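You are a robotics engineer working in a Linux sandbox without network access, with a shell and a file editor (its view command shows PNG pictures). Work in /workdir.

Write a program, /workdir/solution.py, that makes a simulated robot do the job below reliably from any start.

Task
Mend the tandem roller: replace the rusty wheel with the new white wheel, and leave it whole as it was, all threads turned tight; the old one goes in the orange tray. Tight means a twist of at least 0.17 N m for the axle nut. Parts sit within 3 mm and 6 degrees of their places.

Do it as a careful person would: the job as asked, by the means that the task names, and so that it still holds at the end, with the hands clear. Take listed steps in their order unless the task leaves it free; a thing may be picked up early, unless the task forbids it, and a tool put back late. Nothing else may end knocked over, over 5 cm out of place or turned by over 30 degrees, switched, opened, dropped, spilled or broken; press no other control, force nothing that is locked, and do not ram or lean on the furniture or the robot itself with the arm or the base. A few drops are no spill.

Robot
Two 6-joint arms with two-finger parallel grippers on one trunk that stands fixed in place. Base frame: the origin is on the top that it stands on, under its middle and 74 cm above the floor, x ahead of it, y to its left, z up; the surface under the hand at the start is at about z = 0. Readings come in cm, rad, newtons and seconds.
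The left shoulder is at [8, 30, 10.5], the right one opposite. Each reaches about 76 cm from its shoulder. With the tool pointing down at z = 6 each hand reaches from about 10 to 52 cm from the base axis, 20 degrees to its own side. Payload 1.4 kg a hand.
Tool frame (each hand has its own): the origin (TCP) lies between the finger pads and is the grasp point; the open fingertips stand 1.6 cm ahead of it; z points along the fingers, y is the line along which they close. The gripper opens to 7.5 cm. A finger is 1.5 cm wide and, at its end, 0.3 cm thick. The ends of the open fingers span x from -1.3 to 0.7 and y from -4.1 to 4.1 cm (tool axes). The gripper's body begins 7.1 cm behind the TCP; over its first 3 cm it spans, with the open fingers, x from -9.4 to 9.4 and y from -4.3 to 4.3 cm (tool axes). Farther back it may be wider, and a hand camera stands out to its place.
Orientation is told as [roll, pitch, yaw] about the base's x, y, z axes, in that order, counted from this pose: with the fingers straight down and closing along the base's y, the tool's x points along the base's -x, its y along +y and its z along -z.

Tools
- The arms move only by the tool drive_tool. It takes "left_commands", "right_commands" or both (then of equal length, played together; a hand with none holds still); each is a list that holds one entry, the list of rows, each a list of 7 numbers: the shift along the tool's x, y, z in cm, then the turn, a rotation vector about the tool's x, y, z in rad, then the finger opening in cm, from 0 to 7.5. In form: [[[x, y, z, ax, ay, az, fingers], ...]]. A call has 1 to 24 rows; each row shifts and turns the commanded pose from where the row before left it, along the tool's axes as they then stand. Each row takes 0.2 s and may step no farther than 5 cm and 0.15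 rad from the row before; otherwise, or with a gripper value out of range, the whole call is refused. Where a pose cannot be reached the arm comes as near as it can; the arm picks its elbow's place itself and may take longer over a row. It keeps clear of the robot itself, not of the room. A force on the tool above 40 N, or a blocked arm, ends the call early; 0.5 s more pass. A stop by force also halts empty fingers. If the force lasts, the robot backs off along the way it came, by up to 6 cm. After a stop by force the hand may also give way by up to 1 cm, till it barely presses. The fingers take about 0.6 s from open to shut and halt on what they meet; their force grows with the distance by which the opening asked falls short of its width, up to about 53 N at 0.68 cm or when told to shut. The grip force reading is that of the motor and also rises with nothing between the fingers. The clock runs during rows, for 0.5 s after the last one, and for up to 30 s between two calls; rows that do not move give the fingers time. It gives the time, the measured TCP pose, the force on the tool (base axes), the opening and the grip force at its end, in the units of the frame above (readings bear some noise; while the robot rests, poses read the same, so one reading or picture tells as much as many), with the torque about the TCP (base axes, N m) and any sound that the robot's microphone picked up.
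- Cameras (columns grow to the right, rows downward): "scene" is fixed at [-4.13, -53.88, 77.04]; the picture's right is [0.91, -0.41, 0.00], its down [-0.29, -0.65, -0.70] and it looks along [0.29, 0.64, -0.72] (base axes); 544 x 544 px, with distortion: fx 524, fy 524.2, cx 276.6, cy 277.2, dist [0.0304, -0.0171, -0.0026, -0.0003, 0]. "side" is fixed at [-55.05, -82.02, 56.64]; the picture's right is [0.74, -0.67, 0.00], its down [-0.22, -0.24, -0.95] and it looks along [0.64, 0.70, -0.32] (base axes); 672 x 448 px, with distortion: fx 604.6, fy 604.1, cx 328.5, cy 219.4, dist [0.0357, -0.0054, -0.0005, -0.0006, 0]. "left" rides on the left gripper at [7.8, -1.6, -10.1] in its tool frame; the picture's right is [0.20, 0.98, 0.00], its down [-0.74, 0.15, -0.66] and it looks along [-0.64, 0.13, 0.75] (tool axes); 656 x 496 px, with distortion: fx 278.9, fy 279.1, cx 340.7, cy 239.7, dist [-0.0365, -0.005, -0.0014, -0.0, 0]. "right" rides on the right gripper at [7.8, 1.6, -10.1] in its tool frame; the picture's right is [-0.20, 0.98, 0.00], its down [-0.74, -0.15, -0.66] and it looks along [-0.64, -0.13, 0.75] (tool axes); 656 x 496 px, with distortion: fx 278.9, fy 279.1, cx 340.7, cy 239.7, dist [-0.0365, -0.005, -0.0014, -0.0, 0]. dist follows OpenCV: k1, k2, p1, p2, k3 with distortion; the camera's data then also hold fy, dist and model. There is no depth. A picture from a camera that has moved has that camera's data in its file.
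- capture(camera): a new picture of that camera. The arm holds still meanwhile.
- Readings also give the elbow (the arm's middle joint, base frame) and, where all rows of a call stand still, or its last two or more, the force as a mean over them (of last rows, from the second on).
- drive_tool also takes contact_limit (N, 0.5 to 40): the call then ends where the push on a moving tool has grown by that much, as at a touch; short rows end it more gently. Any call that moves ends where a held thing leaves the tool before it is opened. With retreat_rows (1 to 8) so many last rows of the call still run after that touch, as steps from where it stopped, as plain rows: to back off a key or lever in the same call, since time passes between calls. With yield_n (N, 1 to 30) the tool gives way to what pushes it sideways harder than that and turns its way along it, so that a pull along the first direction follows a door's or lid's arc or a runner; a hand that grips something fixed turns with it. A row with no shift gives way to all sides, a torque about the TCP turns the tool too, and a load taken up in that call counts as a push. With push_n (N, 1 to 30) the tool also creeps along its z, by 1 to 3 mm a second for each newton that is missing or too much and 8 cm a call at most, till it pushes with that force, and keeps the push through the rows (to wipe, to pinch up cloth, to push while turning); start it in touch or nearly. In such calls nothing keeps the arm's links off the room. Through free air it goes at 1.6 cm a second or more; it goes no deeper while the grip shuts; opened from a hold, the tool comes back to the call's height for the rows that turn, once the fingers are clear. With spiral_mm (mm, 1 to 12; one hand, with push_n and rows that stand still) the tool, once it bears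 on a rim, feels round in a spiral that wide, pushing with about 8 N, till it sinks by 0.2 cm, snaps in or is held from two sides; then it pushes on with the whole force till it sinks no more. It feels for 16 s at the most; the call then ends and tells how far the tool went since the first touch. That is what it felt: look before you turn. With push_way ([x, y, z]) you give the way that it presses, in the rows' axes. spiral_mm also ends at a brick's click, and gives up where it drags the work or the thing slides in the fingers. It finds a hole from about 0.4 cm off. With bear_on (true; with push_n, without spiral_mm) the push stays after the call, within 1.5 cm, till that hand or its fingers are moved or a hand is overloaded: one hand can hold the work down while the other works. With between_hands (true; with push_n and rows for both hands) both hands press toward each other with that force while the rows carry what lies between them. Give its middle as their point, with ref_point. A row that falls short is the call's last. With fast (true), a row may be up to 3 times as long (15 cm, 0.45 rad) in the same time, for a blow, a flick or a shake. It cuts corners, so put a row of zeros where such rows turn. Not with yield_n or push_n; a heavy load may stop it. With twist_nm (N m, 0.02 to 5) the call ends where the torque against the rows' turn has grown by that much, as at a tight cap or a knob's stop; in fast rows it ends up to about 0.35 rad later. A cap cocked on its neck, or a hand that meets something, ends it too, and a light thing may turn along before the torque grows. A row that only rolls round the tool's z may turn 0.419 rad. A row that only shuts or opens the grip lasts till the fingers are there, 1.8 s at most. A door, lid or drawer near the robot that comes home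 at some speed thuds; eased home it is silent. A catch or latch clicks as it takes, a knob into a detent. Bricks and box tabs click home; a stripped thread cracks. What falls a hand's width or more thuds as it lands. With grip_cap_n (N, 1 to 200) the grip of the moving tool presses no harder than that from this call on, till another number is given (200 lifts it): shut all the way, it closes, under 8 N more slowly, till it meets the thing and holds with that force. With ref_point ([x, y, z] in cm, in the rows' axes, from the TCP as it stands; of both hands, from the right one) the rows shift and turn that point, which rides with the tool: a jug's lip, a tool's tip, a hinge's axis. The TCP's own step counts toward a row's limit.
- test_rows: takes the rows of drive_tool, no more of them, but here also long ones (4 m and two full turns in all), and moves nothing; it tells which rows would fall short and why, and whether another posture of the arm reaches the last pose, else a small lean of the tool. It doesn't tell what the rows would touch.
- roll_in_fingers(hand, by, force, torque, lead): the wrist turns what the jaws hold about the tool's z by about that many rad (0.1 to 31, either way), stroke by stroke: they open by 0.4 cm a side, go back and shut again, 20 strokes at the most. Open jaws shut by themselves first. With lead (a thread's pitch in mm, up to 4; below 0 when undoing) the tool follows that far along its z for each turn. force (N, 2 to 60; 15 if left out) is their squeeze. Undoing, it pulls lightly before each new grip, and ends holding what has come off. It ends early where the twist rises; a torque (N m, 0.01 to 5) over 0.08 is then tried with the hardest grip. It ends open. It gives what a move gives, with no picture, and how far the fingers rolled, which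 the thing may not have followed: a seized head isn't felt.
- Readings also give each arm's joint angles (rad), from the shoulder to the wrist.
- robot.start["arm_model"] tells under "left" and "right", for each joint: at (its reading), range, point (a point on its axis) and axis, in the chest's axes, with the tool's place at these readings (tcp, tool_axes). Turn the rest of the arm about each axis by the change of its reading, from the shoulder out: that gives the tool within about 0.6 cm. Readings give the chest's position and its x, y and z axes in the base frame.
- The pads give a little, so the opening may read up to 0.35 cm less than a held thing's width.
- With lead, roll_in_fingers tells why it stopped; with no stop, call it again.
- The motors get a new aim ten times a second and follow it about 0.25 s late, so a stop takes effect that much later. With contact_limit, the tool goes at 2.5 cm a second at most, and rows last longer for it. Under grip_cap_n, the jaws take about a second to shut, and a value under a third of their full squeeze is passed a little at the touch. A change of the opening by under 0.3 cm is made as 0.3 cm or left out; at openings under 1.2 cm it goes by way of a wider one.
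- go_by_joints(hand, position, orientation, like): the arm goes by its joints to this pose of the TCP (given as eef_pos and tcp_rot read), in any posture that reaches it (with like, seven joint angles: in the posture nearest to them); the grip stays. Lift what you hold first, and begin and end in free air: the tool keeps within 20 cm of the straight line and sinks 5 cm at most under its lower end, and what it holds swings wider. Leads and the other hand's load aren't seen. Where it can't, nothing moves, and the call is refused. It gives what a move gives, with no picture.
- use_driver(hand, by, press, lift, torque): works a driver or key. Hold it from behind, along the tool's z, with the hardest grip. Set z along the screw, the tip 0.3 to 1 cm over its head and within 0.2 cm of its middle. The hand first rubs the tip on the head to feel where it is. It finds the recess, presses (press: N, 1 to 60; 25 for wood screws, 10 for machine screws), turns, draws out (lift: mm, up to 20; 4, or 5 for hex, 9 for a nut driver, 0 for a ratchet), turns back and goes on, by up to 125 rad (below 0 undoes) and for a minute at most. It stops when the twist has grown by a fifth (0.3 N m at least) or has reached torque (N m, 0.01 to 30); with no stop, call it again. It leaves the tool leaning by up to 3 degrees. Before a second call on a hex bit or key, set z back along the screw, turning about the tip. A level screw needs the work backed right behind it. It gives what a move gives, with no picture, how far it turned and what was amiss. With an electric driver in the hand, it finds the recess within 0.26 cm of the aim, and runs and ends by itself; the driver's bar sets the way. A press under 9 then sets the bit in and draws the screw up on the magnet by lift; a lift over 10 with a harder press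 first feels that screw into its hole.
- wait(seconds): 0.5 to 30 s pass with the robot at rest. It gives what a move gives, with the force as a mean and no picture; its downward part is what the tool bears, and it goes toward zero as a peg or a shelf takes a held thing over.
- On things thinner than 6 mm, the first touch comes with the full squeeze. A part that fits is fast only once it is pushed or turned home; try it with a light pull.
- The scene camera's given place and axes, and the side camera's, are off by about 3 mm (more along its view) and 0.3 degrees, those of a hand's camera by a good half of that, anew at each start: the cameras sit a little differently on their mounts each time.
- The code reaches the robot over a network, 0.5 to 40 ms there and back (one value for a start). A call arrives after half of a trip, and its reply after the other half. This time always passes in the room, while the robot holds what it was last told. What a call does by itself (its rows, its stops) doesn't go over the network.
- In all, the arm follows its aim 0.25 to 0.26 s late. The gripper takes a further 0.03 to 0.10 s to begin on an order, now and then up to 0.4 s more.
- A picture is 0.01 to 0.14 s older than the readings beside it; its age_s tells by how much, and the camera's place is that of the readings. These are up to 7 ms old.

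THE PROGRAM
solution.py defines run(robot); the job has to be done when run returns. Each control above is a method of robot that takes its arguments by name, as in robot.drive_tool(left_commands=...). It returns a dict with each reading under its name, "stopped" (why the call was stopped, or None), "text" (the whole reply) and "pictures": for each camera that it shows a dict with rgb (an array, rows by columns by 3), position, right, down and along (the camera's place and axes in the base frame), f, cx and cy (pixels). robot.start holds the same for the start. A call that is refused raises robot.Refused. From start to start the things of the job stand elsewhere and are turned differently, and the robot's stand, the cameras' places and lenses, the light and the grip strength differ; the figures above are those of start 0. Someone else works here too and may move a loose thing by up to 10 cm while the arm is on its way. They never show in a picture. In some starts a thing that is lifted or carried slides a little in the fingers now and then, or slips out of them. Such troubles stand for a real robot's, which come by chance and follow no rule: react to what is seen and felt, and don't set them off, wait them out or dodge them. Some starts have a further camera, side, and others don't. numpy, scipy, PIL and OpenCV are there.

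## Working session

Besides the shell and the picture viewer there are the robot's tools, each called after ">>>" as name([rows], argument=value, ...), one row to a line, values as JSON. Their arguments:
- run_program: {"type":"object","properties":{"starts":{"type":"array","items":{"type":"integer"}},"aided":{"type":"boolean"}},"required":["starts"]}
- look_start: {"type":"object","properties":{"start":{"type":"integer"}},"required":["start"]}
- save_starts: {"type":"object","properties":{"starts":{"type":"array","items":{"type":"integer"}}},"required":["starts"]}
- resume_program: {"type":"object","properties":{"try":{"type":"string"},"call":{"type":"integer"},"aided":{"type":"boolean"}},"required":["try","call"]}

Start 0 reads:
time_s: 0.0
left_eef_pos: [39.77, 29.47, 11.39]
left_tcp_rot: [-0.01, 0.012, 0.005]
left_wrist_force: [-0.7, 0.4, -0.7]
left_wrist_torque: [0.0, 0.0, -0.01]
left_gripper_width: 7.51
left_grasp_force: 0.2
left_joint angles: [0.009, 0.44, 0.0, 1.333, 1.381, 1.56, 0.014]
left_elbow: [19.2, 29.89, 34.4]
right_eef_pos: [39.84, -29.5, 12.15]
right_tcp_rot: [0.01, 0.021, -0.007]
right_wrist_force: [-0.1, 0.1, 0.2]
right_wrist_torque: [-0.01, -0.01, -0.01]
right_gripper_width: 7.51
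right_grasp_force: 0.1
right_joint angles: [0.007, 0.454, 0.0, 1.283, 1.424, 1.56, 0.016]
right_elbow: [19.59, -29.9, 34.21]
chest position: [0.01, -0.0, 10.49]
chest axes: [[1.0, 0.0, 0.0], [0.0, 1.0, 0.0], [0.0, 0.0, 1.0]]
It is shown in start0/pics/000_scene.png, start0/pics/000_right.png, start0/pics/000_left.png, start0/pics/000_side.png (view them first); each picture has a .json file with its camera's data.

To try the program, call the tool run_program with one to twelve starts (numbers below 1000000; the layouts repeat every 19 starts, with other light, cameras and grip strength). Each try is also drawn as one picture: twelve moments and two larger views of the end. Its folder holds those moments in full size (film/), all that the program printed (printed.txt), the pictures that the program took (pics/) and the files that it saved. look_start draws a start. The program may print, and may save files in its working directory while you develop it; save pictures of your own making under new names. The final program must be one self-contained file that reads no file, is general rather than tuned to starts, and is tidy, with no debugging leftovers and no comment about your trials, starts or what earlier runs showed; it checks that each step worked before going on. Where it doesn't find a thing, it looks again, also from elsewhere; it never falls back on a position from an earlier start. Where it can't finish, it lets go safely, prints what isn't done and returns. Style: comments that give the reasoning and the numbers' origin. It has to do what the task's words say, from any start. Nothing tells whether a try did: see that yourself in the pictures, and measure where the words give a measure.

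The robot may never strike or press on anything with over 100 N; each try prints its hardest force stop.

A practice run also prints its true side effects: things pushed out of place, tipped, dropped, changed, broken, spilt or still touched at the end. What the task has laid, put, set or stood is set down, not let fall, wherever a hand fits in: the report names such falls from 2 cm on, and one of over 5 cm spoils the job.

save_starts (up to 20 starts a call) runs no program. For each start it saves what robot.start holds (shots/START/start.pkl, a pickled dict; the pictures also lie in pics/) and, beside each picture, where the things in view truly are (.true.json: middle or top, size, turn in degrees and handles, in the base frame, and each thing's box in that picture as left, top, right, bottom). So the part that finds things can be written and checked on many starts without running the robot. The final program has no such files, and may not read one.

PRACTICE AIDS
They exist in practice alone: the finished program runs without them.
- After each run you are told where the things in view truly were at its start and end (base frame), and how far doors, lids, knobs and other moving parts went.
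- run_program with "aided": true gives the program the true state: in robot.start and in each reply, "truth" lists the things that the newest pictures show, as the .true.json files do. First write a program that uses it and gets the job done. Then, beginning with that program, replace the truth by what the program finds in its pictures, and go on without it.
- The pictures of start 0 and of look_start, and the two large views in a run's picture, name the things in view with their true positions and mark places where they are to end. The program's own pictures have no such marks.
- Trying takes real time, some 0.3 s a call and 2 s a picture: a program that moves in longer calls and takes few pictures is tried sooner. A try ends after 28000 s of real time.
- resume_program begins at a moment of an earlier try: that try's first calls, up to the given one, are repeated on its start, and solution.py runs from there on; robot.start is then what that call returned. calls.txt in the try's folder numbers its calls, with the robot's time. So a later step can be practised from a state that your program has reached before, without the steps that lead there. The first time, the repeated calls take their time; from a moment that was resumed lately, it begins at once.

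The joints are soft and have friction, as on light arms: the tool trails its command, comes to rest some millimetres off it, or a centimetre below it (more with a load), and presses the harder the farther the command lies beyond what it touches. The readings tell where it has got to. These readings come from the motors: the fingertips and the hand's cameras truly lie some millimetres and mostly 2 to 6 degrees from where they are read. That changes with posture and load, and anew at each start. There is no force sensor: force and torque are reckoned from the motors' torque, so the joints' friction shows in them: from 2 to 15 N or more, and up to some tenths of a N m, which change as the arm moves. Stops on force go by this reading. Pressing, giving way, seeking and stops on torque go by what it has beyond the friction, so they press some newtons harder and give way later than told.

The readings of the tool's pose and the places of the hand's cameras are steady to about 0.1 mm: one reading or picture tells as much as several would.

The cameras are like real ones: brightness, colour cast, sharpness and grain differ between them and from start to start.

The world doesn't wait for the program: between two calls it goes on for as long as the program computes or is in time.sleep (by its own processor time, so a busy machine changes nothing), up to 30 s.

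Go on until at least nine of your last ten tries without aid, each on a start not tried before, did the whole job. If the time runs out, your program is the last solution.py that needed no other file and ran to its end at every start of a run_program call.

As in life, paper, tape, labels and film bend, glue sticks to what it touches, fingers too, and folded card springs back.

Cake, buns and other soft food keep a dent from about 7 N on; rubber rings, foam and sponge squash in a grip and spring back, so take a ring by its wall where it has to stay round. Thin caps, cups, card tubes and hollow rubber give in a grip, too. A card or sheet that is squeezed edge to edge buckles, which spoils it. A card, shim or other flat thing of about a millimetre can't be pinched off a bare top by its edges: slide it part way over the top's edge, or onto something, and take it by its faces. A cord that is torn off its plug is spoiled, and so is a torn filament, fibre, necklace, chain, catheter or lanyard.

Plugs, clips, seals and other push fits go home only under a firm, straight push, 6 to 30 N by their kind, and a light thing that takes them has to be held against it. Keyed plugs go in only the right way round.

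```bash
cd /workdir; ls -laR . | head -50; cat start0/pics/*.json; python3 -V; nproc; free -g; pip list 2>/dev/null | head -50
```

```text
.:
total 16
drwxr-xr-x  4 agent agent 4096 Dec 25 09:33 .
drwxr-xr-x 22 root  root  4096 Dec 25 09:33 ..
drwxr-xr-x  2 agent agent 4096 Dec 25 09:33 pics
drwxr-xr-x  3 agent agent 4096 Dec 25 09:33 start0

./pics:
total 8
drwxr-xr-x 2 agent agent 4096 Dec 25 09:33 .
drwxr-xr-x 4 agent agent 4096 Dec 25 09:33 ..

./start0:
total 12
drwxr-xr-x 3 agent agent 4096 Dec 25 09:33 .
drwxr-xr-x 4 agent agent 4096 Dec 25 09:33 ..
drwxr-xr-x 2 agent agent 4096 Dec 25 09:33 pics

./start0/pics:
total 1740
drwxr-xr-x 2 agent agent   4096 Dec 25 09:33 .
drwxr-xr-x 3 agent agent   4096 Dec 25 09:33 ..
-rw-r--r-- 1 agent agent    273 Jan  1  1970 000_left.json
-rw-r--r-- 1 agent agent 384366 Jan  1  1970 000_left.png
-rw-r--r-- 1 agent agent    271 Jan  1  1970 000_right.json
-rw-r--r-- 1 agent agent 503508 Jan  1  1970 000_right.png
-rw-r--r-- 1 agent agent    276 Jan  1  1970 000_scene.json
-rw-r--r-- 1 agent agent 385177 Jan  1  1970 000_scene.png
-rw-r--r-- 1 agent agent    276 Jan  1  1970 000_side.json
-rw-r--r-- 1 agent agent 476758 Jan  1  1970 000_side.png
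{"position": [32.14, 27.97, 21.63], "right": [-0.2081, 0.9781, -0.0071], "down": [0.7463, 0.1635, 0.6453], "along": [0.6322, 0.1291, -0.7639], "f": 278.9, "cx": 340.7, "cy": 239.7, "fy": 279.1, "dist": [-0.0365, -0.005, -0.0014, -0.0, 0], "model": "radial", "age_s": 0.046}{"position": [32.37, -27.93, 22.48], "right": [0.2108, 0.9775, 0.0061], "down": [0.7513, -0.166, 0.6388], "along": [0.6254, -0.13, -0.7694], "f": 278.9, "cx": 340.7, "cy": 239.7, "fy": 279.1, "dist": [-0.0365, -0.005, -0.0014, -0.0, 0], "model": "radial", "age_s": 0.038}{"position": [-4.13, -53.88, 77.04], "right": [0.9125, -0.4091, 0.0], "down": [-0.2931, -0.6537, -0.6977], "along": [0.2854, 0.6366, -0.7164], "f": 524.0, "cx": 276.6, "cy": 277.2, "fy": 524.2, "dist": [0.0304, -0.0171, -0.0026, -0.0003, 0], "model": "radial", "age_s": 0.044}{"position": [-55.05, -82.02, 56.64], "right": [0.739, -0.6737, 0.0], "down": [-0.2167, -0.2377, -0.9468], "along": [0.6379, 0.6997, -0.3217], "f": 604.6, "cx": 328.5, "cy": 219.4, "fy": 604.1, "dist": [0.0357, -0.0054, -0.0005, -0.0006, 0], "model": "radial", "age_s": 0.042}Python 3.13.15
2
               total        used        free      shared  buff/cache   available
Mem:               3           0           3           0           0           3
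Swap:              0           0           0
```

View /workdir/start0/pics/000_scene.png

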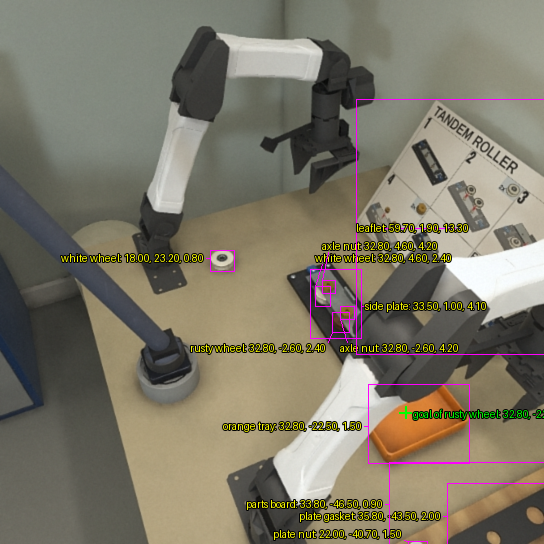

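View /workdir/start0/pics/000_right.png

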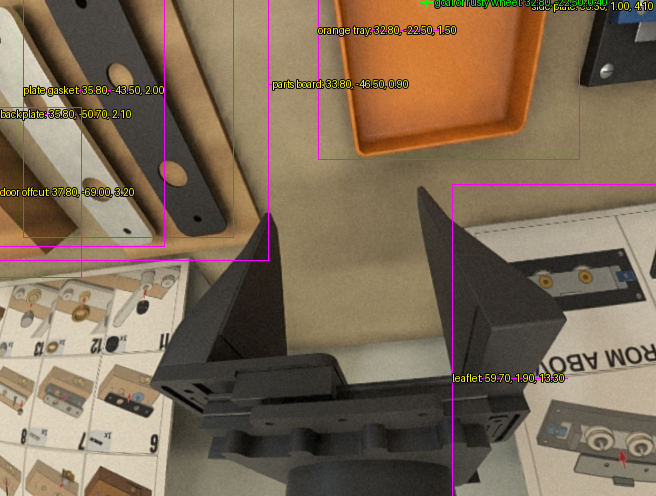

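View /workdir/start0/pics/000_left.png

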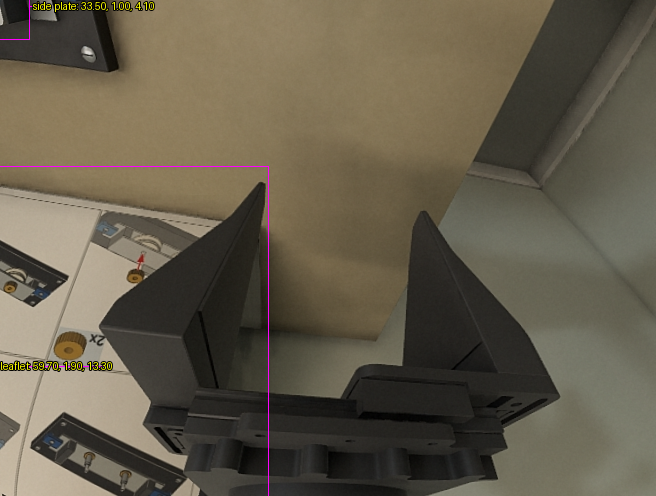

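View /workdir/start0/pics/000_side.png

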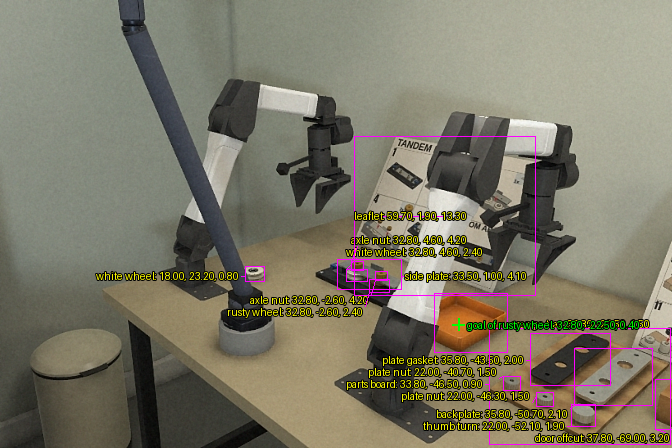

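>>> save_starts(starts=[0,1,2,3,4,5,6,7,8,9,10,11,12,13,14,15,16,17,18])

```text
shots/0: start.pkl, pics/000_scene.true.json, pics/000_right.true.json, pics/000_left.true.json, pics/000_side.true.json
shots/1: start.pkl, pics/000_scene.true.json, pics/000_right.true.json, pics/000_left.true.json, pics/000_side.true.json
shots/2: start.pkl, pics/000_scene.true.json, pics/000_right.true.json, pics/000_left.true.json, pics/000_side.true.json
shots/3: start.pkl, pics/000_scene.true.json, pics/000_right.true.json, pics/000_left.true.json, pics/000_side.true.json
shots/4: start.pkl, pics/000_scene.true.json, pics/000_right.true.json, pics/000_left.true.json, pics/000_side.true.json
shots/5: start.pkl, pics/000_scene.true.json, pics/000_right.true.json, pics/000_left.true.json, pics/000_side.true.json
shots/6: start.pkl, pics/000_scene.true.json, pics/000_right.true.json, pics/000_left.true.json, pics/000_side.true.json
shots/7: start.pkl, pics/000_scene.true.json, pics/000_right.true.json, pics/000_left.true.json, pics/000_side.true.json
shots/8: start.pkl, pics/000_scene.true.json, pics/000_right.true.json, pics/000_left.true.json, pics/000_side.true.json
shots/9: start.pkl, pics/000_scene.true.json, pics/000_right.true.json, pics/000_left.true.json, pics/000_side.true.json
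shots/10: start.pkl, pics/000_scene.true.json, pics/000_right.true.json, pics/000_left.true.json, pics/000_side.true.json
shots/11: start.pkl, pics/000_scene.true.json, pics/000_right.true.json, pics/000_left.true.json, pics/000_side.true.json
shots/12: start.pkl, pics/000_scene.true.json, pics/000_right.true.json, pics/000_left.true.json, pics/000_side.true.json
shots/13: start.pkl, pics/000_scene.true.json, pics/000_right.true.json, pics/000_left.true.json, pics/000_side.true.json
shots/14: start.pkl, pics/000_scene.true.json, pics/000_right.true.json, pics/000_left.true.json, pics/000_side.true.json
shots/15: start.pkl, pics/000_scene.true.json, pics/000_right.true.json, pics/000_left.true.json, pics/000_side.true.json
shots/16: start.pkl, pics/000_scene.true.json, pics/000_right.true.json, pics/000_left.true.json, pics/000_side.true.json
shots/17: start.pkl, pics/000_scene.true.json, pics/000_right.true.json, pics/000_left.true.json, pics/000_side.true.json
shots/18: start.pkl, pics/000_scene.true.json, pics/000_right.true.json, pics/000_left.true.json, pics/000_side.true.json
```

```bash
cd /workdir; ls shots/0 shots/0/pics; cat shots/0/pics/000_scene.true.json; python3 -c "
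import pickle
d=pickle.load(open('shots/0/start.pkl','rb'))
for k,v in d.items():
    if k=='pictures':
        for c,p in v.items(): print(c,{a:(b if a!='rgb' else b.shape) for a,b in p.items()})
    else: print(k,':',v)
"; python3 -c "
import numpy, scipy, cv2, PIL
print(numpy.__version__, scipy.__version__, cv2.__version__, PIL.__version__)
try:
    import matplotlib; print('mpl')
except Exception as e: print(e)
"
```

```text
shots/0:
pics
start.pkl

shots/0/pics:
000_left.json
000_left.png
000_left.true.json
000_right.json
000_right.png
000_right.true.json
000_scene.json
000_scene.png
000_scene.true.json
000_side.json
000_side.png
000_side.true.json
{"time_s": 0.0, "things": [{"name": "white wheel", "centre": [32.8, 4.6, 2.4], "size": [4.8, 4.8, 1.6], "yaw": -90.0, "tilt": 0, "foot_top_z": [1.6, 3.2], "box": [315, 286, 330, 306]}, {"name": "white wheel", "centre": [18.0, 23.2, 0.8], "size": [4.8, 4.8, 1.6], "yaw": -49.0, "tilt": 0, "foot_top_z": [0.0, 1.6], "box": [210, 250, 234, 271]}, {"name": "side plate", "centre": [33.5, 1.0, 4.1], "size": [17.0, 4.2, 1.6], "yaw": -90.0, "tilt": 0, "foot_top_z": [3.3, 4.9], "box": [310, 269, 361, 338]}, {"name": "axle nut", "centre": [32.8, 4.6, 4.2], "size": [2.4, 2.4, 1.3], "yaw": -90.0, "tilt": 0, "foot_top_z": [3.6, 4.9], "box": [322, 280, 335, 293]}, {"name": "axle nut", "centre": [32.8, -2.6, 4.2], "size": [2.4, 2.4, 1.3], "yaw": -90.0, "tilt": 0, "foot_top_z": [3.6, 4.9], "box": [340, 306, 354, 319]}, {"name": "rusty wheel", "centre": [32.8, -2.6, 2.4], "size": [4.8, 4.8, 1.6], "yaw": -90.0, "tilt": 0, "foot_top_z": [1.6, 3.2], "box": [332, 312, 349, 332]}, {"name": "orange tray", "top": [32.8, -22.5, 0.4], "size": [11.0, 14.0], "yaw": -90.0}, {"name": "orange tray", "centre": [32.8, -22.5, 1.5], "size": [12.0, 15.0, 3.0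], "yaw": -90.0, "tilt": 0, "foot_top_z": [0.0, 3.0], "box": [368, 384, 469, 463]}, {"name": "plate gasket", "centre": [35.8, -43.5, 2.0], "size": [19.8, 4.8, 0.3], "yaw": 0.0, "tilt": 0, "foot_top_z": [1.8, 2.1], "box": [447, 483, 554, 554]}, {"name": "parts board", "centre": [33.8, -46.5, 0.9], "size": [16.0, 29.0, 1.8], "yaw": -90.0, "tilt": 0, "foot_top_z": [0.0, 1.8], "box": [389, 462, 554, 554]}, {"name": "plate nut", "centre": [22.0, -40.7, 1.5], "size": [2.4, 2.4, 1.3], "yaw": -90.0, "tilt": 0, "foot_top_z": [0.8, 2.1], "box": [408, 541, 427, 554]}, {"name": "backplate", "centre": [35.8, -50.7, 2.1], "size": [19.4, 4.4, 0.6], "yaw": 0.0, "tilt": 0, "foot_top_z": [1.8, 2.4]}, {"name": "plate nut", "centre": [22.0, -46.3, 1.5], "size": [2.4, 2.4, 1.3], "yaw": -90.0, "tilt": 0, "foot_top_z": [0.8, 2.1]}, {"name": "thumb turn", "centre": [22.0, -52.1, 1.9], "size": [3.0, 3.0, 2.1], "yaw": -90.0, "tilt": 0, "foot_top_z": [0.8, 2.9]}, {"name": "leaflet", "centre": [59.7, 1.9, 13.3], "size": [42.0, 19.3, 26.5], "yaw": -90.0, "tilt": 0, "foot_top_z": [0.0, 26.5], "box": [356, 99, 555, 354]}, {"name": "door offcut", "centre": [37.8, -69.0, 3.2], "size": [21.0, 12.0, 6.3], "yaw": -90.0, "tilt": 0, "foot_top_z": [0.0, 6.3]}]}stopped : None
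text : time_s: 0.0
left_eef_pos: [39.77, 29.47, 11.39]
left_tcp_rot: [-0.01, 0.012, 0.005]
left_wrist_force: [-0.7, 0.4, -0.7]
left_wrist_torque: [0.0, 0.0, -0.01]
left_gripper_width: 7.51
left_grasp_force: 0.2
left_joint angles: [0.009, 0.44, 0.0, 1.333, 1.381, 1.56, 0.014]
left_elbow: [19.2, 29.89, 34.4]
right_eef_pos: [39.84, -29.5, 12.15]
right_tcp_rot: [0.01, 0.021, -0.007]
right_wrist_force: [-0.1, 0.1, 0.2]
right_wrist_torque: [-0.01, -0.01, -0.01]
right_gripper_width: 7.51
right_grasp_force: 0.1
right_joint angles: [0.007, 0.454, 0.0, 1.283, 1.424, 1.56, 0.016]
right_elbow: [19.59, -29.9, 34.21]
chest position: [0.01, -0.0, 10.49]
chest axes: [[1.0, 0.0, 0.0], [0.0, 1.0, 0.0], [0.0, 0.0, 1.0]]
time_s : 0.0
left_eef_pos : [39.77, 29.47, 11.39]
left_tcp_rot : [-0.01, 0.012, 0.005]
left_wrist_force : [-0.7, 0.4, -0.7]
left_wrist_torque : [0.0, 0.0, -0.01]
left_gripper_width : 7.51
left_grasp_force : 0.2
left_joint angles : [0.009, 0.44, 0.0, 1.333, 1.381, 1.56, 0.014]
left_elbow : [19.2, 29.89, 34.4]
right_eef_pos : [39.84, -29.5, 12.15]
right_tcp_rot : [0.01, 0.021, -0.007]
right_wrist_force : [-0.1, 0.1, 0.2]
right_wrist_torque : [-0.01, -0.01, -0.01]
right_gripper_width : 7.51
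right_grasp_force : 0.1
right_joint angles : [0.007, 0.454, 0.0, 1.283, 1.424, 1.56, 0.016]
right_elbow : [19.59, -29.9, 34.21]
chest position : [0.01, -0.0, 10.49]
chest axes : [[1.0, 0.0, 0.0], [0.0, 1.0, 0.0], [0.0, 0.0, 1.0]]
scene {'position': array([ -4.13, -53.88,  77.04]), 'right': array([ 0.9125, -0.4091,  0.    ]), 'down': array([-0.2931, -0.6537, -0.6977]), 'along': array([ 0.2854,  0.6366, -0.7164]), 'f': 524.0, 'cx': 276.6, 'cy': 277.2, 'fy': 524.2, 'dist': array([ 0.0304, -0.0171, -0.0026, -0.0003,  0.    ]), 'model': 'radial', 'age_s': 0.044, 'rgb': (544, 544, 3)}
right {'position': array([ 32.37, -27.93,  22.48]), 'right': array([0.2108, 0.9775, 0.0061]), 'down': array([ 0.7513, -0.166 ,  0.6388]), 'along': array([ 0.6254, -0.13  , -0.7694]), 'f': 278.9, 'cx': 340.7, 'cy': 239.7, 'fy': 279.1, 'dist': array([-0.0365, -0.005 , -0.0014, -0.    ,  0.    ]), 'model': 'radial', 'age_s': 0.038, 'rgb': (496, 656, 3)}
left {'position': array([32.14, 27.97, 21.63]), 'right': array([-0.2081,  0.9781, -0.0071]), 'down': array([0.7463, 0.1635, 0.6453]), 'along': array([ 0.6322,  0.1291, -0.7639]), 'f': 278.9, 'cx': 340.7, 'cy': 239.7, 'fy': 279.1, 'dist': array([-0.0365, -0.005 , -0.0014, -0.    ,  0.    ]), 'model': 'radial', 'age_s': 0.046, 'rgb': (496, 656, 3)}
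side {'position': array([-55.05, -82.02,  56.64]), 'right': array([ 0.739 , -0.6737,  0.    ]), 'down': array([-0.2167, -0.2377, -0.9468]), 'along': array([ 0.6379,  0.6997, -0.3217]), 'f': 604.6, 'cx': 328.5, 'cy': 219.4, 'fy': 604.1, 'dist': array([ 0.0357, -0.0054, -0.0005, -0.0006,  0.    ]), 'model': 'radial', 'age_s': 0.042, 'rgb': (448, 672, 3)}
arm_model : {'left': {'at': [0.00855, 0.44, 0.0, 1.33256, 1.3809, 1.56015, 0.01414], 'range': [[-2.58309, 3.01942], [-1.53589, 2.05949], [0.0, 0.0], [0.03491, 3.05433], [-1.53589, 1.53589], [0.03491, 3.10669], [-2.05949, 2.05949]], 'point': [[6.0, 30.0, -4.09], [8.0, 29.98, 0.0], [8.0, 29.98, 0.0], [19.24, 29.88, 23.89], [44.45, 29.67, 24.86], [48.31, 29.64, 17.41], [44.32, 29.63, 13.93]], 'axis': [[0.0, 0.0, -1.0], [0.0086, 1.0, 0.0], [0.0, 0.0, 0.0], [0.0086, 1.0, 0.0], [0.0086, 1.0, 0.0], [0.9999, -0.0086, -0.0119], [0.012, 0.0105, 0.9999]], 'slides': [False, False, False, False, False, False, False], 'tcp': [39.76, 29.47, 0.88], 'tool_axes': [[-0.9999, -0.0055, 0.012], [-0.0057, 0.9999, -0.0104], [-0.012, -0.0105, -0.9999]]}, 'right': {'at': [0.00768, 0.45413, 0.0, 1.28317, 1.42471, 1.55998, 0.01501], 'range': [[-2.58309, 3.01942], [-1.53589, 2.05949], [0.0, 0.0], [0.03491, 3.05433], [-1.53589, 1.53589], [0.03491, 3.10669], [-2.05949, 2.05949]], 'point': [[6.0, -30.0, -4.09], [8.0, -29.98, 0.0], [8.0, -29.98, 0.0], [19.58, -29.89, 23.73], [44.74, -29.7, 25.58], [48.53, -29.67, 18.1], [44.51, -29.66, 14.66]], 'axis': [[0.0, 0.0, 1.0], [-0.0077, 1.0, 0.0], [0.0, 0.0, 0.0], [-0.0077, 1.0, 0.0], [-0.0077, 1.0, 0.0], [-0.9998, -0.0077, 0.0204], [-0.0205, 0.0106, -0.9997]], 'slides': [False, False, False, False, False, False, False], 'tcp': [39.85, -29.49, 1.65], 'tool_axes': [[-0.9998, 0.0073, 0.0205], [0.0076, 0.9999, 0.0105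], [-0.0205, 0.0106, -0.9997]]}}
2.3.5 1.16.1 4.12.0 12.3.0
No module named 'matplotlib'
```

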